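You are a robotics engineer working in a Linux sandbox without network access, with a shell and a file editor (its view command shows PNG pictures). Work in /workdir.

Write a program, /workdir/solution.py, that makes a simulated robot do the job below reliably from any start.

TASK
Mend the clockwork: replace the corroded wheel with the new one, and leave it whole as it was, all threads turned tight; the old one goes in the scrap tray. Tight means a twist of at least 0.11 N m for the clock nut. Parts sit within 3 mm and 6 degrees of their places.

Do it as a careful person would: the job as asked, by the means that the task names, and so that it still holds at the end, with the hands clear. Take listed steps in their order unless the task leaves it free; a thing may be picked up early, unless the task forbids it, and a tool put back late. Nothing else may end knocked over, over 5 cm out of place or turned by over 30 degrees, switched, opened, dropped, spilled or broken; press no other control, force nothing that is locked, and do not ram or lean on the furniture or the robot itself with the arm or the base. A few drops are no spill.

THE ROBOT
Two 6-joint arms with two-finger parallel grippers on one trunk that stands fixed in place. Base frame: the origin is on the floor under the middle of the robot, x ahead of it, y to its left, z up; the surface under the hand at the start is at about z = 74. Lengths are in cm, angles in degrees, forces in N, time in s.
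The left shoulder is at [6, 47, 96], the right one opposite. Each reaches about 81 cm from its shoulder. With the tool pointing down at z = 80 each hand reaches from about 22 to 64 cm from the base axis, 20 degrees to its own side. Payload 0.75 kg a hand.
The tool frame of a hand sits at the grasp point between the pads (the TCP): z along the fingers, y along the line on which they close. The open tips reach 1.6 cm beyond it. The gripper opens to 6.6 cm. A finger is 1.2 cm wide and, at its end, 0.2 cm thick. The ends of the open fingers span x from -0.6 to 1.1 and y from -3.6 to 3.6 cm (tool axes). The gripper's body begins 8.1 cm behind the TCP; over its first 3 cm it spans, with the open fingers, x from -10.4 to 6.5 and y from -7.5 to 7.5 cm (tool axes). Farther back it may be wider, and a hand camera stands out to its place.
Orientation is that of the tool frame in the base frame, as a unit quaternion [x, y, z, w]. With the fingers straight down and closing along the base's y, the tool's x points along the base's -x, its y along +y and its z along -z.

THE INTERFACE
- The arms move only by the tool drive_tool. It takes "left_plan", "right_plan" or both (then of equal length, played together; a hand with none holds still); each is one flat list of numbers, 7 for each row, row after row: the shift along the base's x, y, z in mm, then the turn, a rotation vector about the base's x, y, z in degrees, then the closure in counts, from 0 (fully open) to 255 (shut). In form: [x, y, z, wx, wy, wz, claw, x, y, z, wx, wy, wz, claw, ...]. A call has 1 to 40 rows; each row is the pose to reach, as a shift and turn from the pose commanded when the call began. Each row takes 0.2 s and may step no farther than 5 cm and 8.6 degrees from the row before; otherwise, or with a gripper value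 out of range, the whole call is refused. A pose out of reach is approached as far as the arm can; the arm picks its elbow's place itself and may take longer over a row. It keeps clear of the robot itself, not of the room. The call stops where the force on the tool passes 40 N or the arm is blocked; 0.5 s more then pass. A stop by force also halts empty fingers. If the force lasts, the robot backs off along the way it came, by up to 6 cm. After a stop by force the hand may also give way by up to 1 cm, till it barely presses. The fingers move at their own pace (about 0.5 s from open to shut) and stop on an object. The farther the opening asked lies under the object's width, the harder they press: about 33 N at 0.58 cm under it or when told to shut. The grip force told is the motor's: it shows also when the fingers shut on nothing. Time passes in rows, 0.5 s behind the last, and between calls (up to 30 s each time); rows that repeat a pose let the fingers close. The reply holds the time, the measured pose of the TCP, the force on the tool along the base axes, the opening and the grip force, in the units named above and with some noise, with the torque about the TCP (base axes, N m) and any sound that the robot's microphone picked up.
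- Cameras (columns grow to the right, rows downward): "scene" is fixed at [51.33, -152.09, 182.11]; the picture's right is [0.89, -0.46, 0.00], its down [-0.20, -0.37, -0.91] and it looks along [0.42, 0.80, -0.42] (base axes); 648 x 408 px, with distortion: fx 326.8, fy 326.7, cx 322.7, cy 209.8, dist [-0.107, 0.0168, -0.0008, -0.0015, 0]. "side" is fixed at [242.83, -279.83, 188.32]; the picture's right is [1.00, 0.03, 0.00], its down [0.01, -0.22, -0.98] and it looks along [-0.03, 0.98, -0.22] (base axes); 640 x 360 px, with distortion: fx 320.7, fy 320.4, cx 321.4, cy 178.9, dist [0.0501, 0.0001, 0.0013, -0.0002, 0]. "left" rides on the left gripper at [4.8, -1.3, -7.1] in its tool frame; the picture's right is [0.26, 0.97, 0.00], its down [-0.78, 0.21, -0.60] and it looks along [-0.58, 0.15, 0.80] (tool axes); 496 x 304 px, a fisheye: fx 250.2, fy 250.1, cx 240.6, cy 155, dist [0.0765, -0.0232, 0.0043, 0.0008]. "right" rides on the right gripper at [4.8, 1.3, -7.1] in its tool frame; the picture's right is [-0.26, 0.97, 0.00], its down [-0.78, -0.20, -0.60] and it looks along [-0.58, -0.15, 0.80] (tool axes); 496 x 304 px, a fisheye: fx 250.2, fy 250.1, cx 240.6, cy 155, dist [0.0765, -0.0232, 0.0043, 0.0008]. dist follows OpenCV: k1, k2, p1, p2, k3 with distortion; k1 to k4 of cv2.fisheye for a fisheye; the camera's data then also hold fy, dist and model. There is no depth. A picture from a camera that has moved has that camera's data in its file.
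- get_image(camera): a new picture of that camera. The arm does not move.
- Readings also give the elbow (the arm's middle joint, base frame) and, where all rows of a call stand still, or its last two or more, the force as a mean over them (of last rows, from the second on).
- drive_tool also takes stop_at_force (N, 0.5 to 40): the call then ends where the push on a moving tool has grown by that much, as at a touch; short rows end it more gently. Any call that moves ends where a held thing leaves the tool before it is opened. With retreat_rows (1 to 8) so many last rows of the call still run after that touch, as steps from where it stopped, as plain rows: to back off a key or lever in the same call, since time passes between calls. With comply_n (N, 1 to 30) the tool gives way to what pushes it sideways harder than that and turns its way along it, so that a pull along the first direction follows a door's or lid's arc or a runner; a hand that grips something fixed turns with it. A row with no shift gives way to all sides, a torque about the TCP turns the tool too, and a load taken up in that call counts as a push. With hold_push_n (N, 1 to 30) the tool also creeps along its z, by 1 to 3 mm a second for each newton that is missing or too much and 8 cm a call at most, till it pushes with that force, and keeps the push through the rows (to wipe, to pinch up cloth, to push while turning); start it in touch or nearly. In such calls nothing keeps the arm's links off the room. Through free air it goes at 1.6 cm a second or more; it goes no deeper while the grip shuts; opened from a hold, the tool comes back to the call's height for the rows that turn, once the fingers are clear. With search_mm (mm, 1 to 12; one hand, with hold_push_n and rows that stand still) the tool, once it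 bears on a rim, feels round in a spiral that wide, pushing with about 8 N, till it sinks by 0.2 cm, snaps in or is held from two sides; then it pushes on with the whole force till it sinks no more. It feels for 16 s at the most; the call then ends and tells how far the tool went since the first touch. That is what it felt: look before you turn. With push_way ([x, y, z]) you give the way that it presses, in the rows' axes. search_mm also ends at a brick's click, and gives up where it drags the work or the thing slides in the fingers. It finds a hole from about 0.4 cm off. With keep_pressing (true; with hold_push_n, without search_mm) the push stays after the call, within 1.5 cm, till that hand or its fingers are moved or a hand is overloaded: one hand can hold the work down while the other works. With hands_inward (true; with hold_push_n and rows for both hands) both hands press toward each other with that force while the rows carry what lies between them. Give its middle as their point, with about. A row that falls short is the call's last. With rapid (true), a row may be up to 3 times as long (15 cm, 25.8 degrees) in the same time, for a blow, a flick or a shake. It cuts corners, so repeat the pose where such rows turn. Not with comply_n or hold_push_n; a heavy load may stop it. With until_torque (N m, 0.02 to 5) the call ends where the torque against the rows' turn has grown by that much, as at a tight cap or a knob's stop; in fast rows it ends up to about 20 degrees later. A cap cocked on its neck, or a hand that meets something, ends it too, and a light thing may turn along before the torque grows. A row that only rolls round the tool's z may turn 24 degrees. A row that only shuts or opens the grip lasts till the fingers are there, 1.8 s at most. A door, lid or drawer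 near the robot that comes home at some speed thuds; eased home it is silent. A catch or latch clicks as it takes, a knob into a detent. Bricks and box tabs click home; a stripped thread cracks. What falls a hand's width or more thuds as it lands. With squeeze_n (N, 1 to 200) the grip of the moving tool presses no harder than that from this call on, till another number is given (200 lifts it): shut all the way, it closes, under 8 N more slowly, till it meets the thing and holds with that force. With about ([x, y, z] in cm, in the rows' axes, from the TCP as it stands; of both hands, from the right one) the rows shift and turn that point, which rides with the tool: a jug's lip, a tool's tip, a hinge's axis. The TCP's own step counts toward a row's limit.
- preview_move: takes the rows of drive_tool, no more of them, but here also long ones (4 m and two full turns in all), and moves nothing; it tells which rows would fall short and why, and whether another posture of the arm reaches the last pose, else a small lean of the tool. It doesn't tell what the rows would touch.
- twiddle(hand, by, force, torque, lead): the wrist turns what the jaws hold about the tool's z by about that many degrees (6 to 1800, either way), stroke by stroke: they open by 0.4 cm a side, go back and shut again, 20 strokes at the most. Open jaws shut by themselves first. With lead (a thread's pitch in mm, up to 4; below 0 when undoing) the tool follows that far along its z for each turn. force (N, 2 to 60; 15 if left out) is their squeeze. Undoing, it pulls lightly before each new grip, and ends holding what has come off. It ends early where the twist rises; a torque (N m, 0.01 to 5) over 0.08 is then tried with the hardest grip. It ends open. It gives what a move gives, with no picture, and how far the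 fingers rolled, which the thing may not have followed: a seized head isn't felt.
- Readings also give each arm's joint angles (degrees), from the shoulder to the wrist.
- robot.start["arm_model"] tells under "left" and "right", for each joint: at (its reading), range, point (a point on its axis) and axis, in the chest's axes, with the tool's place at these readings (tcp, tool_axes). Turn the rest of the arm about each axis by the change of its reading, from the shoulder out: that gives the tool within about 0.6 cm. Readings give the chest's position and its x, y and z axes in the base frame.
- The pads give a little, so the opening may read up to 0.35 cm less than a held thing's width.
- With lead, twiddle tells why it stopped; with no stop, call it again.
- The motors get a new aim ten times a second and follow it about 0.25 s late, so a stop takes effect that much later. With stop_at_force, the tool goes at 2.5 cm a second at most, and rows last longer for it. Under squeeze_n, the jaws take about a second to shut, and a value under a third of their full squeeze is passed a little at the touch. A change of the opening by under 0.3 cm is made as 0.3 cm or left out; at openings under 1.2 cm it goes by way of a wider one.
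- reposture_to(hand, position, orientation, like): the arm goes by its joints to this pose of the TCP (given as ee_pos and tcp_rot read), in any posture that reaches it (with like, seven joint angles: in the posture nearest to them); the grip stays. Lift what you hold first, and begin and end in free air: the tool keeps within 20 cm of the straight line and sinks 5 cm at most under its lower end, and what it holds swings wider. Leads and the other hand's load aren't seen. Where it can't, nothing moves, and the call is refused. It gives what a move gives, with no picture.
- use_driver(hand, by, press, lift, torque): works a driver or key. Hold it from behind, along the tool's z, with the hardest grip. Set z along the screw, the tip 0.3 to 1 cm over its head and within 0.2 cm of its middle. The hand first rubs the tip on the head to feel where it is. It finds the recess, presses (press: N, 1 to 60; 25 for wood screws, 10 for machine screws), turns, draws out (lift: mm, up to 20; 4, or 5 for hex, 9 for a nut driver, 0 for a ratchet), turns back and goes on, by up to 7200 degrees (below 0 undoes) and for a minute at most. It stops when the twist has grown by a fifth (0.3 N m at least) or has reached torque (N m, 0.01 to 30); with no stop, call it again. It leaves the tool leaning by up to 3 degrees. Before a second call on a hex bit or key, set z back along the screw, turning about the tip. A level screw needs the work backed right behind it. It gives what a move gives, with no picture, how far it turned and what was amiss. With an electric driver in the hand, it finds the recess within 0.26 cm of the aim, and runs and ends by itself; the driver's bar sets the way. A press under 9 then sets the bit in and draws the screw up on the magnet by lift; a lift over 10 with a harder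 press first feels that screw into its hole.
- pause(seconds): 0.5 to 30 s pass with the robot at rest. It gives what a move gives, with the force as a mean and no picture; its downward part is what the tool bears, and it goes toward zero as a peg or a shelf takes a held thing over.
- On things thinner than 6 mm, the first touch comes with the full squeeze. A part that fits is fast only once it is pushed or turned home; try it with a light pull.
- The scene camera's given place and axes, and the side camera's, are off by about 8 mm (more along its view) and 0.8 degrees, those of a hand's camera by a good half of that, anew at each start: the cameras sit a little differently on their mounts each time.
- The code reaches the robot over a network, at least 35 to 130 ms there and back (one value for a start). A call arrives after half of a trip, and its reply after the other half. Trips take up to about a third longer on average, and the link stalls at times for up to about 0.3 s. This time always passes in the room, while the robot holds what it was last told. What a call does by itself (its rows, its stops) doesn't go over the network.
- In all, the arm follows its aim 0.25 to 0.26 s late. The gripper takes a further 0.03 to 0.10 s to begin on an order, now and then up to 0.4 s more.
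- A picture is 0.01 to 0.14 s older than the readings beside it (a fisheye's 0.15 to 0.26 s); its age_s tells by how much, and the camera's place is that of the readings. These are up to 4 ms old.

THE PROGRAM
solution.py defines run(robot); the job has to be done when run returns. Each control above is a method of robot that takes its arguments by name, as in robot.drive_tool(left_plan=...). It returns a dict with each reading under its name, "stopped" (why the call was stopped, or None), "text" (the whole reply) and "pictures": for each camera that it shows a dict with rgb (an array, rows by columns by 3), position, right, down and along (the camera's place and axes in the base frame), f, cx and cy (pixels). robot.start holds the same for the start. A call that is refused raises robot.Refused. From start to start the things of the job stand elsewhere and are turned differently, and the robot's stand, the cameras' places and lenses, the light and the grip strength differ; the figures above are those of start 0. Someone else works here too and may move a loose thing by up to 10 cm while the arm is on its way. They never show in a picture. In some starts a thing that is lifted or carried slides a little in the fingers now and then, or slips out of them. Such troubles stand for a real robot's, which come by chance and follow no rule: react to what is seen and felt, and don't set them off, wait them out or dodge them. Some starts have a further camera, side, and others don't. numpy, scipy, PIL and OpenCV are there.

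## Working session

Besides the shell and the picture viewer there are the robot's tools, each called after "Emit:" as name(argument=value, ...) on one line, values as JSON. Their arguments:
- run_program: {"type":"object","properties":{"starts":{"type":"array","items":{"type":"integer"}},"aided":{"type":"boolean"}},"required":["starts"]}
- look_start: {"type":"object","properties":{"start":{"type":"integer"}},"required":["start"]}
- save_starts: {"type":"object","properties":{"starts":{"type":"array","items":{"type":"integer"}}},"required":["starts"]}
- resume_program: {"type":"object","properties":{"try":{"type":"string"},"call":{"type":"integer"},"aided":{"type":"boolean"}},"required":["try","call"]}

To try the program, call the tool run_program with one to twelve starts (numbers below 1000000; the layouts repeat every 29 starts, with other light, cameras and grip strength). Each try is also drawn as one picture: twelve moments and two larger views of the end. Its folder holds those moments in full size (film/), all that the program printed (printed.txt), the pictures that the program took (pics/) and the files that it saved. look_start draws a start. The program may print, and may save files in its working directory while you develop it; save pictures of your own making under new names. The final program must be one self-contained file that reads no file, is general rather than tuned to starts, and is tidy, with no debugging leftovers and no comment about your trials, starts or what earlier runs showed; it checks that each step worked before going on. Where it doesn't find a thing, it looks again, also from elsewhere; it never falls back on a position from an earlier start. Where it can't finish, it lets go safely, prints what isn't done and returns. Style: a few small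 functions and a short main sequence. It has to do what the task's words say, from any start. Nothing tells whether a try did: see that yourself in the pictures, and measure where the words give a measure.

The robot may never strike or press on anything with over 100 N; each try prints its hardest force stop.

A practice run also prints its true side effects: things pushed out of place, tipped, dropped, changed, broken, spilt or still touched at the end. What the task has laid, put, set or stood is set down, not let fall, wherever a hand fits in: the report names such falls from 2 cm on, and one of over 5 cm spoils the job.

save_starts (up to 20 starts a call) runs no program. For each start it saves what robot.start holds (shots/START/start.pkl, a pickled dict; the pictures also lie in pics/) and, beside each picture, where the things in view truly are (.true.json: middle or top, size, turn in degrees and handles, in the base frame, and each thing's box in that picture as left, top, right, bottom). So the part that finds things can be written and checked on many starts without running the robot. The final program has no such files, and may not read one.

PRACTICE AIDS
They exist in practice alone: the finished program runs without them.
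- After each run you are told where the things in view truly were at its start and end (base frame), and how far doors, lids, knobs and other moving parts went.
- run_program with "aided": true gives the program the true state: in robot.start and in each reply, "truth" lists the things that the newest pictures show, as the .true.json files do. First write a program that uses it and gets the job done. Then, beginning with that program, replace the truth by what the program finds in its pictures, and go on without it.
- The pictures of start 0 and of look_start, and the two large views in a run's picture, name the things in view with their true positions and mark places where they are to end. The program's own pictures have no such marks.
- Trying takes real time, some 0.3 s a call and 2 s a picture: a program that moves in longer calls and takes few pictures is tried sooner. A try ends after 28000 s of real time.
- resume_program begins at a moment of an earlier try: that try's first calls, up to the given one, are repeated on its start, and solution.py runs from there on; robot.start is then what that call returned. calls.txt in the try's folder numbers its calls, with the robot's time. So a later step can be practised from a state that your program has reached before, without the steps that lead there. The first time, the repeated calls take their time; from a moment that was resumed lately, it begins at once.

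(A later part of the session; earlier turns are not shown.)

```bash
cd /workdir; ls; wc -l src/*.py; cat src/f_bench.py
```

```text
__pycache__
an1.py
an10.py
an2.py
an3.py
an4.py
an5.py
an6.py
an7.py
an8.py
an9.py
arm.py
ba1.pkl
ba1.py
ba2.py
ba3.pkl
ba3.py
ba4.py
ba5.py
build.sh
cases.pkl
dd.py
dev.py
dv.py
e1.py
e2.py
e3.py
e4.py
e5.py
e6.py
e7.py
ed.py
full.py
g1.py
g2.py
g3.py
g4.py
h0.txt
h1.txt
hy.py
hz.py
job.py
lay.py
lg.sh
lib0.py
mont.py
old
p1.py
p2.py
pics
pv.py
pv2.py
runs
shots
sl.sh
sm.py
solution.py
src
st1.py
start0
state.pkl
state_dial.pkl
state_dialgrip.pkl
state_dialheld.pkl
state_hands.pkl
state_hour.pkl
state_hw.pkl
state_loose.pkl
state_loose2.pkl
state_minu.pkl
state_nut.pkl
state_oldheld.pkl
state_overold.pkl
summ.py
t1.py
t10.py
t11.py
t12.py
t13.py
t14.py
t15.py
t16.py
t17.py
t18.py
t19.py
t2.py
t20.py
t21.py
t22.py
t3.py
t4.py
t5.py
t6.py
t7.py
t8.py
t9.py
tab.py
tr.py
v
vis.py
x1.py
x2.py
x3.py
x4.py
x5.py
x6.py
x7.py
ym.py
zm.py
   88 src/a_geometry.py
  161 src/b_shapes.py
  131 src/c_vision.py
  303 src/d_arm.py
  122 src/e_table.py
  277 src/f_bench.py
  451 src/g_work.py
   19 src/z_main.py
 1552 total
# ---------------------------------------------------------------- finding things

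# Places of the tool for measuring an arm against the clock: ahead, to the left and up from it, and turned by.
FAR_VIEWS = ((-10, 0, 26, 0), (-17, 0, 19, 0), (-12, 10, 22, -35), (-12, -10, 22, 35))
NEAR_VIEWS = ((-3, 0, 20, -70), (-3, 0, 20, 70), (-3, 0, 20, 0))
MIDDLE = shift(z=9)
LEVELS = (0, 1.5, 3, 5, 6.6, 7.8, 9.7, 11.5)  # the heights at which a fallen part is looked for
HAUNTS = np.array([0, -14, 19j, -19j, -10 + 32j, -10 - 32j, 10])    # and where, from the clock
# Where each hand looks over its half of the table, in a first round and in a second.
LOOKOUTS = ((45, 33), (28, 14), (28, 35)), ((40, 14), (36, 26), (38, 48))


def unshaded(outline, eye, radius, z):
    """The part of an outline that a level disc about the z axis does not hide from the eye."""
    points = outline[:, :3]
    crossing = points + (eye - points) * (z - points[:, 2:]) / (eye[2] - points[:, 2:])
    return outline[norm(crossing[:, :2], axis=1) > radius]


def shapes(part):
    return [part, *TOPPLED.get(part, ())]


def levelled(clock):
    return flat(apply(clock @ MIDDLE, (0, 0, 0)), heading(clock))


def raised(pose, height=CARRY):
    return shift(z=max(0, height - pose[2, 3])) @ pose


class Bench:
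    """The two arms and all that they have seen of the table."""

    def __init__(self, robot):
        self.arms = [Arm(robot, 'left'), Arm(robot, 'right')]
        self.clock, self.fitted = np.eye(4), {*FRONT, OLD_WHEEL}    # where the clock is, and the parts on it
        self.sightings, self.table, self.busy = [], Table(), None
        self.worker, self.helper = self.arms

    def headroom(self, points, margin, but=None):
        """How far points are over whatever stands within a margin of them, one part left out."""
        bodies = [(self.clock, POSTS)] + [(self.clock @ shift(*part.seat), part.solid) for part in self.fitted - {but}]
        bodies += [(pose, part.solid) for part, pose in self.table.places.items() if part not in {but, *self.fitted}]
        side = abs(apply(inv(self.clock), points)[:, :2]).max(1) - margin
        tops = TABLE + np.select([side < 9.6, side < 11.5], [6.5, 2])
        for pose, solid in bodies:
            for *top, radius in solid:
                x, y, z = apply(pose, top)
                tops = np.maximum(tops, z * (norm(points[:, :2] - (x, y), axis=1) < radius + margin))
        return points[:, 2] - tops

    def lowest(self, arm, pose):
        """The least height at which the tool and its load clear the clock and whatever lies on the table."""
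        load = [polar(radius, angle) + (x, y, 0) for x, y, _, radius in arm.load.solid for angle in range(0, 360, 30)]
        points = apply(pose, np.vstack([apply(arm.held, load), BODY]))
        return pose[2, 3] - min(self.headroom(points, 2.2, arm.load).min() - 1.2, points[:, 2].min() - TABLE - 4.2)

    def low_way(self, arm, goal):
        """The corners of a way on which a load is carried no higher than need be."""
        (start, way), here = arm.course(goal), arm.pose()
        poses = [frame(arm.kinematics(start + arm.offsets + t * way)[0][:3, :3], (here + t * (goal - here))[:3, 3])
                 for t in np.linspace(0, 1, 40)]
        heights = np.array([self.lowest(arm, pose) for pose in poses])
        heights = np.minimum(np.maximum.accumulate(heights), np.maximum.accumulate(heights[::-1])[::-1])
        corners = cv2.approxPolyDP(np.float32(list(enumerate(heights))), 0.5, False)[:, 0]
        return [shift(z=height - poses[int(k)][2, 3]) @ poses[int(k)] for k, height in corners]

    def travel(self, arm, goal):
        """Go to a pose, over all that is in the way if it is far, with the other arm drawn back."""
        if self.busy not in (arm, None):
            self.rest(self.busy)
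        self.busy = arm
        for _ in range(2):
            way, corners = arm.error(goal), []
            if norm(way[:2]) > 3 or norm(way[3:]) > 25:
                corners = self.low_way(arm, goal) if arm.load else [raised(arm.pose()), raised(goal)]
            ahead = (pose for pose in corners if norm(arm.error(pose) / (1, 1, 1, 5, 5, 5)) > 0.6)
            if all(map(arm.move, ahead)) and arm.move(goal):
                return
            away = polar(4, bearing((arm.pose() - self.clock)[:, 3]))   # it may be caught on the clock
            arm.move(shift(*away) @ arm.pose())
        raise Trouble(f'the {arm.name} arm was stopped on its way')

    def overlook(self, arm, x, y):
        self.travel(arm, flat((x, y * arm.side)) @ shift(z=28) @ DOWN)
        if arm.claw and not arm.load:
            arm.grip(6.6)

    def rest(self, arm):
        self.overlook(arm, 28, 35)
        self.busy = None

    def clock_outline(self, view):
        if HOUR_WHEEL not in self.fitted:
            return PLATE
        if DIAL not in self.fitted:
            return np.vstack([PLATE, moved(HOUR_WHEEL.outline[:40], shift(*HOUR_WHEEL.seat))])
        eye = apply(inv(self.clock), view.eye[:3, 3])
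        plate = unshaded(unshaded(PLATE, eye, 8.3, 9.7), eye, 8.3, 8.8)
        return np.vstack([plate, moved(np.vstack([DIAL.outline, DIAL.marks]), shift(*DIAL.seat))])

    def find_clock(self, arm):
        """Look for the clock from above: by its dial, or by its plate while the dial is off."""
        face, marks = moved(DIAL.outline, shift(*DIAL.seat)), moved(DIAL.marks, shift(*DIAL.seat))
        for place in (36, 4), (30, -6), (40, 20), (28, 14):
            self.overlook(arm, *place)
            view = arm.look()
            around = flat(view.tool[:3, 3] + (8, 0, 0), heading(self.clock))
            if DIAL in self.fitted:
                clock, _ = search([view], face[::4], around, 22, 0.5)
                clock, _ = fit([(view, face)], clock, clock @ MIDDLE, (2, 2, 2, 3, 3, 0.01), (10, 8, 5, 3, 2))
                clock, score = search([view], np.vstack([PLATE[:120:3], marks]), clock, 0, 0.2, range(360))
            else:
                clock, score = search([view], PLATE[::3], around, 22, 0.5, range(-42, 43, 3))
            if score > 0.5:
                self.clock = self.table.clock = levelled(clock)
                return
        raise Trouble('the clock was not found')

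    def calibrate(self, arm, viewpoints):
        """Look at the clock from several places; fit its place and all joint offsets to what is seen."""
        for ahead, left, up, yaw in viewpoints:
            middle = self.clock[:3, 3]
            short = max(0, norm((middle - arm.shoulder)[:2]) - 58)
            lean = np.degrees(np.arctan2(short, up))
            place = flat(middle, arm.outward(middle)) @ shift(ahead - short, left, up)
            self.travel(arm, place @ turn(y=-lean) @ turn(z=yaw) @ DOWN)
            view = arm.look()
            outline = self.clock_outline(view)
            clock, _ = search([view], outline[::5], self.clock, 6, 0.4, (-6, -3, 0, 3, 6))
            clock, share = fit([(view, outline)], clock, clock @ MIDDLE, (2, 2, 2, 4, 4, 4), (10, 8, 5, 3, 2, 2))
            if share > 0.5:
                self.sightings.append((arm, arm.angles(), arm.reading(), inv(view.tool) @ clock @ MIDDLE))
                self.adjust()
        if sum(sighting[0] is arm for sighting in self.sightings) < 2:
            raise Trouble(f'the {arm.name} hand does not see the clock')

    def adjust(self):
        def misses(guess):
            middle, offsets = flat(guess, guess[2]) @ MIDDLE, dict(zip(self.arms, guess[3:].reshape(2, 6)))
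            errors = [twist(middle, arm.corrected(angles, reading, offsets[arm]) @ seen)
                      for arm, angles, reading, seen in self.sightings]
            return np.r_[np.ravel(np.divide(errors, (0.07, 0.07, 0.07, 0.25, 0.25, 0.2))), guess[3:] / 2]

        guess = np.r_[self.clock[:2, 3], heading(self.clock), self.arms[0].offsets, self.arms[1].offsets]
        guess = least_squares(misses, guess, loss='soft_l1').x
        self.clock = flat(guess, guess[2])
        self.arms[0].offsets, self.arms[1].offsets = guess[3:].reshape(2, 6)

    def measure_camera(self, arm):
        for least, y, yaw in (0.7, 20, 0), (0.68, 30, 70), (0.65, 30, -70), (0.6, 20, 140), (0.5, 20, 0):
            self.travel(arm, flat((33, y * arm.side), -yaw * arm.side) @ shift(z=28) @ DOWN)
            if arm.measure_mount(least):
                return
        raise Trouble(f'the {arm.name} camera does not show its fingers')

    def measure_arms(self):
        """Calibrate both arms on the clock and give the work to the one that reaches it better."""
        for arm in self.arms:
            self.rest(arm)
        for arm in self.arms:
            self.measure_camera(arm)
            if not self.sightings:
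                self.find_clock(arm)
            self.calibrate(arm, FAR_VIEWS)
        self.worker, self.helper = sorted(self.arms, key=lambda arm: norm(self.clock[:3, 3] - arm.shoulder))
        self.calibrate(self.worker, NEAR_VIEWS)
        self.table.clock = self.clock

    def see_clock(self, arm):
        """Measure the load and the clock from where the hand is; gives the view, if the clock is where it was."""
        view, before, doubt = arm.look(), levelled(self.clock), (0.5, 0.5, 0.1, 0.15, 0.15, 0.3)
        clock, share = fit([(view, self.clock_outline(view))], before, before @ MIDDLE, doubt)
        if share > 0.5:
            self.clock = clock
            return view

    def vacant(self, part):
        """A test for places: whether a part can lie there, or something else stands there already."""
        def test(points):
            on_post = part.radius > 2 and norm((points - apply(self.clock, part.seat))[:, :2], axis=1) < 1
            return (self.headroom(points, min(0.6 * part.radius, 1.5), part) > -0.7) | on_post

        return test if part.radius < 4 else None

    def sight(self, view, part, around, span, step):
        """Search a view for a loose thing; gives how well it matches, and its pose."""
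        yaws = range(0, 180, 15) if part is TRAY else (0,)
        pose, score = search([view], part.outline, around, span, step, yaws, self.vacant(part))
        if score < (0.88 if part is TRAY else 0.7):
            return 0, around
        pose, share = settle([view], part, pose, pose, (1, 1, 0.1, 0.2, 0.2, 10), np.arange(0, 360, 0.75))
        return (score, pose) if share > 0.5 or part is TRAY else (0, around)

    def circle(self, around, back, height):
        """Views of a place from three sides, from as near this height over it as there is room for."""
        arm, views = self.nearest(around), []
        for yaw in 90, 0, -90:
            pose = shift(*around) @ turn(z=arm.outward(around) + yaw) @ shift(x=-back, z=height) @ DOWN
            hull = apply(arm.reachable(pose), gripper_hull(6.6))
            hemmed_in = distance_to(self.table.standing(), hull @ (1, 1j, 0)).min() < 1
            self.travel(arm, raised(pose) if hemmed_in else shift(z=max(0, 3 - self.headroom(hull, 2).min())) @ pose)
            arm.grip(6.6)
            views.append(arm.look())
        return views

    def sightlines(self, views, shape, height):
        """The ways to see a shape at this height: as it shows or gilded, without what the clock's plate hides."""
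        if height < TABLE + 4:
            views = [view.without(apply(self.clock, PLATE[:, :3])) for view in views]
        gilded = [view.gilded() for view in views]
        return [gilded] if shape.on_side else [views, gilded] if shape in (NEW_WHEEL, HOUR_WHEEL) else [views]

    def matches(self, views, shape, around, span, levels):
        """The likeliest poses of one shape of a part, near a place and at these levels over it, with their scores."""
        wide, vacant = shape.radius > 2, self.vacant(shape)
        yaws = range(0, 180 if shape.blade else 360, 20) if shape.on_side else (0,)
        leans = [np.eye(4)] + [turn(*polar(shape.slant, way)) for way in range(0, 360, 45) if shape.slant]
        sketch, step = shape.outline[::len(shape.outline) // 60 + 1], np.clip(shape.radius / 4, 0.3, 0.9)
        guesses = [(seen, *search(seen, sketch, shift(*around) @ shift(z=z) @ lean, span, step, yaws, vacant))
                   for z in levels for seen in self.sightlines(views, shape, around[2] + z) for lean in leans]
        outline = shape.outline if wide or shape.marks is None else np.vstack([shape.outline, shape.marks])
        for seen, guess, _ in sorted(guesses, key=lambda found: -found[2])[:24 if wide else 8]:
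            pose, share = settle(seen, shape, guess, guess, (1, 1, 1, 10, 10, 10), range(360),
                                 (12, 8, 6) * wide + (4, 3, 2, 2), 0.18 if wide else 0.3)
            yield share * search(seen, outline, pose, 0, 0.15, allowed=vacant)[1], shape, pose

    def hunt(self, views, part, around, span, levels):
        """The best match for a part, upright, tilted or toppled: its score, shape and pose."""
        finds = [found for shape in shapes(part) for found in self.matches(views, shape, around, span, levels)]
        return max(finds, key=lambda found: found[0])

    def survey(self, parts):
        """Look over the whole table for where it is bare and where these things lie."""
        scores = dict.fromkeys(parts, 0)
        for lookouts in LOOKOUTS:
            for arm, place in product((self.worker, self.helper), lookouts):
                self.overlook(arm, *place)
                view = arm.look()
                self.table.wood |= wood_cells(view, self.clock)
                for part in parts:
                    step = np.clip(part.radius / 6, 0.25, 1)
                    score, pose = self.sight(view, part, flat(view.tool[:3, 3] + (14, 0, 0)), 26, step)
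                    if score > scores[part]:
                        scores[part], self.table.places[part] = score, pose
            if all(scores.values()):
                return
        raise Trouble(f'the {min(scores, key=scores.get).name} was not found')

    def nearest(self, position):
        return min(self.arms, key=lambda arm: norm(position - arm.shoulder))

    def look_for(self, part, last):
        """Look for a part round where it was last, then round the clock; gives the shape in which it lies there."""
        for shape in shapes(part):
            self.table.places.pop(shape, None)
        for around in points_at([spot_of(last), *spot_of(self.clock) + HAUNTS]):
            score, _, pose = self.hunt(self.circle(around, 7, CARRY - TABLE), part, around, 14, LEVELS)
            if score < 0.18:
                continue
            views = self.circle(pose[:3, 3], 0, 5 + part.radius)
            score, shape, pose = self.hunt(views, part, pose[:3, 3], 2, np.linspace(-1.4, 1.4, 8))
            if score > (0.18 if part is DIAL else 0.35):
                level = pose[2, 3] < TABLE + 0.9 and tilt(pose) * part.radius < 15
                self.table.places[shape] = flat(pose[:3, 3], heading(pose)) if level else pose
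                return shape

    def see_tray(self):
        tray = self.table.places[TRAY]
        arm = self.nearest(tray[:3, 3])
        self.travel(arm, flat(tray[:2, 3], arm.outward(tray[:2, 3])) @ shift(x=-8, z=24) @ DOWN)
        arm.grip(6.6)
        score, self.table.places[TRAY] = self.sight(arm.look(), TRAY, tray, 12, 0.75)
        if not score:
            self.survey([TRAY])
```

```bash
cd /workdir; cat src/g_work.py src/z_main.py
```

```text
# ---------------------------------------------------------------- the work

THREAD = 2250.0     # how far the nut turns from its first thread to tight

Hold = namedtuple('Hold', 'cost tool turned usual hits')


class Mender(Bench):
    """Takes parts off the clock and puts them on."""

    loose = 0.0                 # how far the nut is from tight, in degrees
    finished = frozenset()      # the parts of the front that are back in their places

    def seat(self, arm, part):
        """A part's pose on the clock; a round one is turned the way in which the hand gets at it."""
        seat = self.clock @ shift(*part.seat)
        if part.marks is not None:
            return seat
        ahead = arm.outward(seat[:3, 3]) - heading(seat)
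        if any(part.seat[:2]):      # beside the arbor: face it, or face away from it
            ahead = min(bearing(part.seat), bearing(part.seat) - 180, key=lambda way: abs(wrap(way - ahead)))
        return seat @ turn(z=ahead)

    def pitch(self, arm, part):
        """How far the tool leans against a round part, so that this is level on the clock."""
        return arm.pitch(part, self.seat(arm, part)) if part.marks is None else 0

    def hover(self, arm, part, height):
        """Hold the tool over a part's seat, its foot at this height, and look; gives the tool's pose at the seat."""
        for _ in range(3):
            grasp = arm.grasp(part, self.pitch(arm, part))
            self.travel(arm, shift(z=height - part.seat[2]) @ self.seat(arm, part) @ grasp)
            if self.see_clock(arm):
                return self.seat(arm, part) @ grasp
            self.find_clock(arm)
        raise Trouble('the clock does not show from close by')

    def handhold(self, arm, part, pitch):
        """The best way for an arm to take a loose part: with the grip for mounting it, if there is room for that."""
        place, hull, holds = self.table.places[part], gripper_hull(part.width + 1.6), []
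        costs = self.table.awkwardness(arm, part, np.array([spot_of(place)]), beside=False)[0]
        for turned in part.grips:
            pose = place @ turn(z=turned)
            for extra in 0, 15, -15, -30:
                tool = pose @ arm.grasp(part, arm.pitch(part, pose, pitch) + extra)
                usual = not extra and (not turned or part.marks is None or part.on_side)
                hits = sum((self.headroom(apply(tool, hull), margin, part) < -0.4).sum() for margin in (0, 0.3, 0.6))
                cost = costs[round(heading(pose) / 15)] + 3 * hits ** 0.7 + 8 * (not usual) + 90 * arm.strained(tool)
                holds.append(Hold(cost + tilt(tool @ DOWN) / 8 + abs(extra) / 12, tool, turned, usual, hits))
        return min(holds, key=lambda hold: hold.cost)

    def locate(self, arm, part, pitch=0):
        """Hover over a loose part and measure where it lies; gives the way to take it."""
        for _ in range(4):
            place, hold = self.table.places[part], self.handhold(arm, part, pitch)
            self.travel(arm, hold.tool @ shift(z=-4))
            score, pose = self.sight(arm.look(), part, place, 3, np.clip(part.radius / 12, 0.12, 0.25))
            self.table.places[part], tool = pose, pose @ inv(place) @ hold.tool
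            if not score and lies_flat(place) and not part.upright:
                raise Lost(part, place)
            if norm(twist(hold.tool, tool)[:2]) < 1.5:
                return hold._replace(tool=tool)
        raise Trouble(f'the {part.name} does not show from close by')

    def take(self, arm, part, pitch):
        """Lift a loose part; gives the hold."""
        hold, place = self.locate(arm, part, pitch), self.table.places[part]
        arm.grip(part.width + 1.6)
        arm.servo(hold.tool @ shift(z=-1), near=0.2)
        if part.height <= 1 and lies_flat(place):    # feel for the table, to hold a low part by its whole height
            arm.slide(shift(z=-1) @ hold.tool, force=4.5)
            arm.ease()
        else:
            arm.reach(hold.tool @ shift(z=0.4 * (part is DIAL)))
        if not arm.grab(part, place, hold.turned):
            raise Lost(part, place)
        arm.move(shift(z=4.5) @ hold.tool)
        return hold

    def pick(self, arm, part, pitch=0):
        """Take a loose part with its usual grip; one that lies badly for that is laid anew first."""
        for _ in range(6):
            taker = min(self.arms, key=lambda other: self.handhold(other, part, pitch).cost + 60 * (other is not arm))
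            hold = self.take(taker, part, pitch)
            if taker is arm and hold.usual and (part.upright or lies_flat(self.table.places[part])):
                arm.look()
                return
            self.put(taker, self.table.free_place(part, {taker, arm}, hold.turned))
        raise Trouble(f'the {part.name} could not be taken')

    def put(self, arm, place):
        """Set the part in the fingers down; elsewhere on the table if something has come into its way."""
        part = arm.load
        for _ in range(4):
            place = place if part.marks is not None else self.table.facing(arm, part, place)
            goal = arm.reachable(place @ inv(arm.held), arm.held[:3, 3])
            self.travel(arm, shift(z=4.5) @ goal)
            arm.move(shift(z=1.8) @ goal)
            if arm.slide(shift(z=-0.7) @ goal, arm.held[:3, 3], part.touch, guided=9) < 1.6:
                arm.let_go()
                self.table.places[part] = place
                return
            arm.move(shift(z=4.5) @ goal)
            self.table.wood &= abs(CELLS - spot_of(place)) > min(part.radius + part.blade, 4) + 2
            place = self.table.free_place(part, [arm])
        raise Trouble(f'the {part.name} could not be set down')

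    def make_room(self):
        """Keep a place for each part that comes off; the new wheel gives way if the dial fits nowhere else."""
        table, arms = self.table, [self.worker]
        if not table.kept:
            self.survey([TRAY, NEW_WHEEL])
        crowded = table.best_place(DIAL, arms)[1] > 25
        table.kept[DIAL] = table.free_place(DIAL, arms, but=[NEW_WHEEL] if crowded else [])
        if table.in_the_way(NEW_WHEEL):
            place = table.free_place(NEW_WHEEL, arms)
            self.put(self.carry(NEW_WHEEL, place), place)
        table.kept[OLD_WHEEL], _ = table.best_place(OLD_WHEEL, self.arms)    # for handing a wheel over
        for part in MINUTE_HAND, HOUR_HAND, NUT:
            table.kept[part] = table.free_place(part, arms)

    def stroke(self, angle, **options):
        """Grip the nut anew and turn it; tells whether its twist stopped that.

        A long stroke turns about the wrist's own axis, a short one holds the nut with the middle of the pads.
        """
        arm, centre = self.worker, PADS * (abs(angle) < 100)
        arm.load = None
        arm.grip(NUT.width + 1.4)
        arm.roll(-angle / 2 - arm.angles()[5])
        nut = self.clock @ shift(*NUT.seat) @ shift(z=np.interp(self.loose, (0, THREAD), (-0.5, 0)))
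        nut = nut @ turn(z=heading(arm.pose() @ DOWN) - heading(nut))
        arm.servo(nut @ shift(x=centre - PADS) @ arm.grasp(NUT), 0.12, 0.2, (centre, 0, 1))
        if not arm.grab(NUT, nut):
            raise Lost(NUT, nut)
        start = arm.angles()[5]
        arm.roll(angle / 2 - start, -0.5 * angle / THREAD, centre, **options)
        self.loose -= arm.angles()[5] - start
        return 'torque' in (arm.reply['stopped'] or '')

    def unscrew(self):
        """Undo the nut till a light pull brings it off."""
        arm = self.worker
        if self.loose > THREAD - 100 and self.lift_off(arm, NUT, 9):
            return True
        top = self.hover(arm, NUT, 13)
        for _ in range(14):
            self.stroke(-90 if self.loose < 80 else -2 * ROLL)
            here = arm.pose()
            if self.loose > THREAD - 100 or here[2, 3] > top[2, 3] + 0.5:
                if arm.slide(shift(z=2) @ here, force=9, guided=9) < 0.1:
                    return True
                arm.slide(here, guided=9)
        arm.let_go()
        return False

    def take_hold(self, arm, part):
        """Shut the fingers on a part at its seat; tells whether it is there."""
        goal = shift(z=-0.5 * (part is DIAL)) @ self.hover(arm, part, 13)
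        arm.grip(part.width + 1.5)
        arm.servo(shift(z=1) @ goal, near=0.15)
        arm.reach(goal)
        return arm.grab(part, self.seat(arm, part))

    def lift_off(self, arm, part, force):
        """Take hold of a part on the clock and draw it off; tells whether it came."""
        if self.take_hold(arm, part):
            if part is DIAL:        # held at one side it sags, which would jam it on its pins
                arm.move(arm.pose() @ shift(z=1) @ turn(x=-4 * arm.side) @ shift(z=-1))
            start = arm.pose()
            if arm.slide(shift(z=part.entry + 0.6 + part.radius / 5) @ start, force=force, guided=9) < 0.1:
                return True
            arm.slide(start, guided=9)
        arm.let_go()
        return False

    def take_off(self, arm, part):
        forces = [11] * 8 if part is DIAL else (10, 20, 30)
        if not (self.unscrew() if part is NUT else any(self.lift_off(arm, part, force) for force in forces)):
            raise Trouble(f'the {part.name} does not come off')
        self.fitted.remove(part)

    def fetch(self, arm, part, pitch=0):
        if part in self.fitted:
            self.take_off(arm, part)
        elif arm.load is not part:
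            self.pick(arm, part, pitch)

    def strip(self, but=None):
        """Take off all that lies over the small wheel and lay it on the table, the hour wheel inside the dial."""
        arm, table = self.worker, self.table
        for part in FRONT:
            if part in self.fitted or part is not but and table.in_the_way(part):
                self.fetch(arm, part)
                self.put(arm, table.places[DIAL] if part is HOUR_WHEEL else table.free_place(part, [arm]))
                self.locate(arm, part)

    def aim(self, arm, rise, near):
        """Hold the load over its seat by so much; gives the tool's pose at the seat and the load's foot."""
        part, foot = arm.load, arm.held[:3, 3]
        goal = self.seat(arm, part) @ inv(arm.held)
        if norm(arm.error(shift(z=rise) @ goal)[:3]) > 1.5:
            self.travel(arm, shift(z=rise) @ goal)
        arm.servo(shift(z=rise) @ goal, near, 0.25, foot, 0.3 if part is DIAL else 1.5)
        return goal, foot

    def mount(self, arm):
        """Put the part in the fingers on its post."""
        part = arm.load
        for _ in range(8):
            self.aim(arm, 15 - part.seat[2], 0.3)
            if not self.see_clock(arm):
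                self.find_clock(arm)
                continue
            self.aim(arm, part.entry + 0.8, 0.15)
            self.see_clock(arm)
            goal, foot = self.aim(arm, part.entry + 0.5, 0.07)
            for _ in range(2):
                left = arm.slide(shift(z=-0.3) @ goal, foot, part.touch, part.entry + 0.3)
                if left < 0.75 or part in (DIAL, NUT):      # these two have no rim to feel round on
                    break
                arm.feel()
            self.see_clock(arm)
            rim = np.multiply(PINS, (1, 1, 0)) * (part is DIAL)
            gaps = apply(inv(self.seat(arm, part)) @ arm.pose() @ arm.held, rim) - rim
            if gaps[:, 2].max() < 0.45 and norm(gaps.mean(0)[:2]) < 0.45:
                arm.let_go()
                self.fitted.add(part)
                self.table.places.pop(part, None)
                return
            arm.slide(shift(z=part.entry + 0.8) @ goal, foot, 11, 9)
        raise Trouble(f'the {part.name} does not go on')

    def porter(self, wheel, *places):
        """The arm that best reaches a wheel at all these places (None: on its post), and the pitch it needs."""
        def pitch(arm):
            poses = [self.seat(arm, wheel) if at is None else self.table.facing(arm, wheel, at) for at in places]
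            return max(arm.pitch(wheel, pose) for pose in poses)

        arm = min(self.worker, self.helper, key=pitch)
        return arm, pitch(arm)

    def carry(self, wheel, place):
        """Pick up a wheel that is bound for a place, with the arm that best reaches both; gives that arm."""
        arm, pitch = self.porter(wheel, self.table.places[wheel], place)
        self.pick(arm, wheel, pitch)
        return arm

    def scrap(self):
        """Take the corroded wheel to the tray, from hand to hand by way of the table if need be."""
        places = self.table.places
        for count in range(5):
            self.see_tray()
            if OLD_WHEEL in self.fitted:
                arm, pitch = self.porter(OLD_WHEEL, None, places[TRAY])
                arm, place = (arm, None) if pitch <= 10 else (self.worker, self.table.free_place(OLD_WHEEL, self.arms))
                self.take_off(arm, OLD_WHEEL)
            elif count and (abs((inv(places[TRAY]) @ places[OLD_WHEEL])[:2, 3]) < (3.4, 2.4)).all():
                return
            else:
                arm, place = self.carry(OLD_WHEEL, places[TRAY]), None
            self.put(arm, places[TRAY] @ shift(z=0.4) if place is None else place)
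            self.locate(arm, OLD_WHEEL)
        raise Trouble('the corroded wheel is not in the tray')

    def fit_wheel(self):
        """Bring the new wheel to its post, from hand to hand by way of the table if need be."""
        for relays in range(3):
            arm, pitch = self.porter(NEW_WHEEL, None, self.table.places.get(NEW_WHEEL))
            if pitch <= 10 or relays == 2 or NEW_WHEEL in self.fitted:
                break
            arm, _ = self.porter(NEW_WHEEL, self.table.places[NEW_WHEEL])
            place = self.table.free_place(NEW_WHEEL, [arm] if self.pitch(arm, NEW_WHEEL) <= 10 else self.arms)
            self.put(self.carry(NEW_WHEEL, place), place)
        self.fetch(arm, NEW_WHEEL, pitch)
        self.mount(arm)

    def put_back(self, part):
        self.fetch(self.worker, part, self.pitch(self.worker, part))
        self.mount(self.worker)

    def press_home(self):
        """Press the hour hand onto its pipe with the fingertips, unless it has snapped on already."""
        arm = self.worker
        for _ in range(3):
            if arm.snapped:
                return
            self.hover(arm, HOUR_HAND, 14)
            top = self.seat(arm, HOUR_HAND) @ shift(z=HOUR_HAND.height + TIPS) @ DOWN
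            arm.grip(1.35)
            arm.servo(shift(z=0.8) @ top, near=0.06)
            for force in 10, 17, 24, 30:
                left = arm.slide(shift(z=-1) @ top, force=force, guided=1.4)
                if arm.snapped:
                    break
            arm.move(shift(z=4) @ top)
            if arm.snapped or abs(left - 1) < 0.25:
                return
        raise Trouble('the hour hand is not pressed home')

    def tighten(self):
        """Run the nut down and turn it tight; tells whether it went all the way down first."""
        for _ in range(12):
            if self.stroke(2 * ROLL, until_torque=0.07) or self.loose < 150:
                for torque in (0.13, 0.13, 0.12, 0.11) if self.loose < 800 else (0.13,):
                    if self.stroke(95, until_torque=torque):
                        return self.loose < 800
        return False

    def fit_nut(self):
        """Set the nut on and turn it tight; one that binds early or never takes is undone and set on again."""
        for _ in range(4):
            if NUT not in self.fitted:
                self.loose = THREAD
                self.put_back(NUT)
            tight = self.tighten()
            self.worker.let_go()
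            if tight:
                return
            self.loose = THREAD
            self.take_off(self.worker, NUT)
        raise Trouble('the nut does not turn tight')

    def hand_angle(self, part):
        """How far a clock hand points past twelve."""
        arm, marks = self.worker, part.marks[part.marks[:, 0] > 4.6 * (part is MINUTE_HAND)]
        arm.grip(6.6)
        for ahead, yaw in (0, 0), (3, -20), (3, 20), (0, 0):
            self.travel(arm, self.clock @ shift(ahead, 0, 17.5) @ turn(z=yaw) @ DOWN)
            view = self.see_clock(arm)
            if not view:
                self.find_clock(arm)
                continue
            pose, score = search([view], marks, self.seat(arm, part), 0, 0.13, np.arange(-30, 30, 0.5))
            pose, share = fit([(view, marks)], pose, pose, (0.01, 0.02, 0.02, 0.1, 0.5, 5), (3, 2, 2))
            if min(score, share) > 0.5:
                return wrap(heading(pose) - heading(self.clock))
        raise Trouble(f'the {part.name} does not show on the dial')

    def straighten(self, part, radius, width):
        """Bring a loose clock hand to twelve by closing the fingers round its blade; tells whether it is there."""
        arm = self.worker
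        for near in 2.5, 2.5, 3, 4, 5:
            angle = self.hand_angle(part)
            if abs(angle) < near:
                return True
            goal = self.seat(arm, part) @ shift(x=radius, z=TIPS - 0.4) @ DOWN
            arm.grip(width + 2 + radius * abs(angle) / 28)
            self.travel(arm, shift(z=4) @ goal)
            arm.move(shift(z=1) @ goal)
            arm.slide(goal)
            self.see_clock(arm)
            arm.servo(self.seat(arm, part) @ shift(x=radius, z=TIPS - 0.4) @ DOWN, near=0.07, level=0.2)
            arm.grip(width)
            arm.grip(3)
            arm.move(shift(z=4) @ goal)
        return False

    def fit_hour_hand(self):
        """Press the hour hand home at twelve; that fixes its turn, so one that is askew comes off again."""
        for near in 3.5, 3.5, 4, 5:
            self.put_back(HOUR_HAND)
            if not self.worker.snapped:
                self.straighten(HOUR_HAND, 4.2, 1.2)
            self.press_home()
            if abs(self.hand_angle(HOUR_HAND)) < near:
                return
        raise Trouble('the hour hand does not point to twelve')

    def rebuild(self):
        """Put the front back, from the lowest part up that is not in its place."""
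        steps = {HOUR_HAND: self.fit_hour_hand, NUT: self.fit_nut}
        self.finished &= self.fitted
        for part in reversed(FRONT):
            if part not in self.finished:
                steps[part]() if part in steps else self.put_back(part)
                self.finished |= {part}

    def set_minute_hand(self):
        """Bring the minute hand, which the nut drags along, back to twelve."""
        if not self.straighten(MINUTE_HAND, 6.6, 0.7):
            raise Trouble('the minute hand does not point to twelve')

    def tip_back(self, shape):
        """Take a toppled part and let it tip a quarter turn toward its foot on a bare place; gives that place."""
        arm = self.worker
        self.pick(arm, shape, 0 if shape.on_side else -35)
        place = self.table.free_place(shape, [arm])
        lean = turn(x=-48 * np.sign(arm.held[1, 1])) if shape.on_side else turn(x=-18 * arm.side) @ turn(y=-50)
        tool = lean @ DOWN @ shift(*-apply(arm.held, (0, 0, shape.height / 2)))

        def cost(goal):
            room = self.headroom(apply(goal, gripper_hull(3)), 2, shape).min()
            return abs(arm.course(goal)[1]).sum() / 100 + 9 * arm.strained(goal) - min(0, room)

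        goal = min((place @ shift(z=1.4) @ turn(z=yaw) @ tool for yaw in range(0, 360, 15)), key=cost)
        for height in 3, 1, 0:
            self.travel(arm, shift(z=height) @ goal)
        arm.let_go()
        return place

    def recover(self, part, last):
        """Find a lost part, on its post or elsewhere, and see that it stands on its foot where a hand gets at it."""
        arm = self.worker
        if part in TOPPLED and abs(spot_of(last) - spot_of(self.clock)) < 3:
            seated = self.take_hold(arm, part)
            arm.let_go()
            if seated:
                return self.fitted.add(part)
        for _ in range(8):
            shape = self.look_for(part, last)
            last = self.table.places.get(shape, last)
            if part in TOPPLED and HOUR_WHEEL in self.fitted and (not shape or self.handhold(arm, shape, 0).hits > 4):
                self.strip(but=part)
            elif not shape:
                raise Trouble(f'the {part.name} was not found')
            elif shape.upright:
                last = self.tip_back(shape)
            else:
                offset = twist(self.seat(arm, part), last)
                if norm(offset[:3]) < 0.6 and (part is not DIAL or norm(offset[3:]) < 4):
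                    self.fitted.add(part)
                return
        raise Trouble(f'the {part.name} does not stay on its foot')

    def attempt(self, step):
        """Do a step; if a part gets lost in it, recover that and take the step up again."""
        lost = {}
        for _ in range(15):
            try:
                for part in reversed([*lost]):
                    self.recover(part, lost[part])
                    del lost[part]
                return step(self)
            except Lost as loss:
                self.busy.let_go()
                self.fitted.discard(loss.part)
                self.table.places.pop(loss.part, None)
                lost[loss.part.upright or loss.part] = loss.pose
        raise Trouble('the parts keep getting lost')

    def withdraw(self):
        """Set down whatever is still in the fingers and draw both hands back."""
        for arm in self.arms:
            with suppress(Trouble, arm.robot.Refused):
                if arm.load:
                    self.put(arm, self.table.free_place(arm.load, [arm]))
            with suppress(Trouble, arm.robot.Refused):
                if arm is self.busy:
                    arm.let_go()
                    self.rest(arm)
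STEPS = {'measure the arms': Mender.measure_arms,
         'make room on the table': Mender.make_room,
         'take off the nut, the hands, the dial and the hour wheel': Mender.strip,
         'put the corroded wheel in the tray': Mender.scrap,
         'fit the new wheel': Mender.fit_wheel,
         'put the front back and tighten the nut': Mender.rebuild,
         'set the minute hand to twelve': Mender.set_minute_hand}


def run(robot):
    mender, left = Mender(robot), list(STEPS)
    try:
        for name, step in STEPS.items():
            mender.attempt(step)
            left.remove(name)
        print('The clock is mended.')
    except (Trouble, robot.Refused) as trouble:
        print(f'Stopped: {trouble}. Not done: {"; ".join(left)}.')
    mender.withdraw()
```

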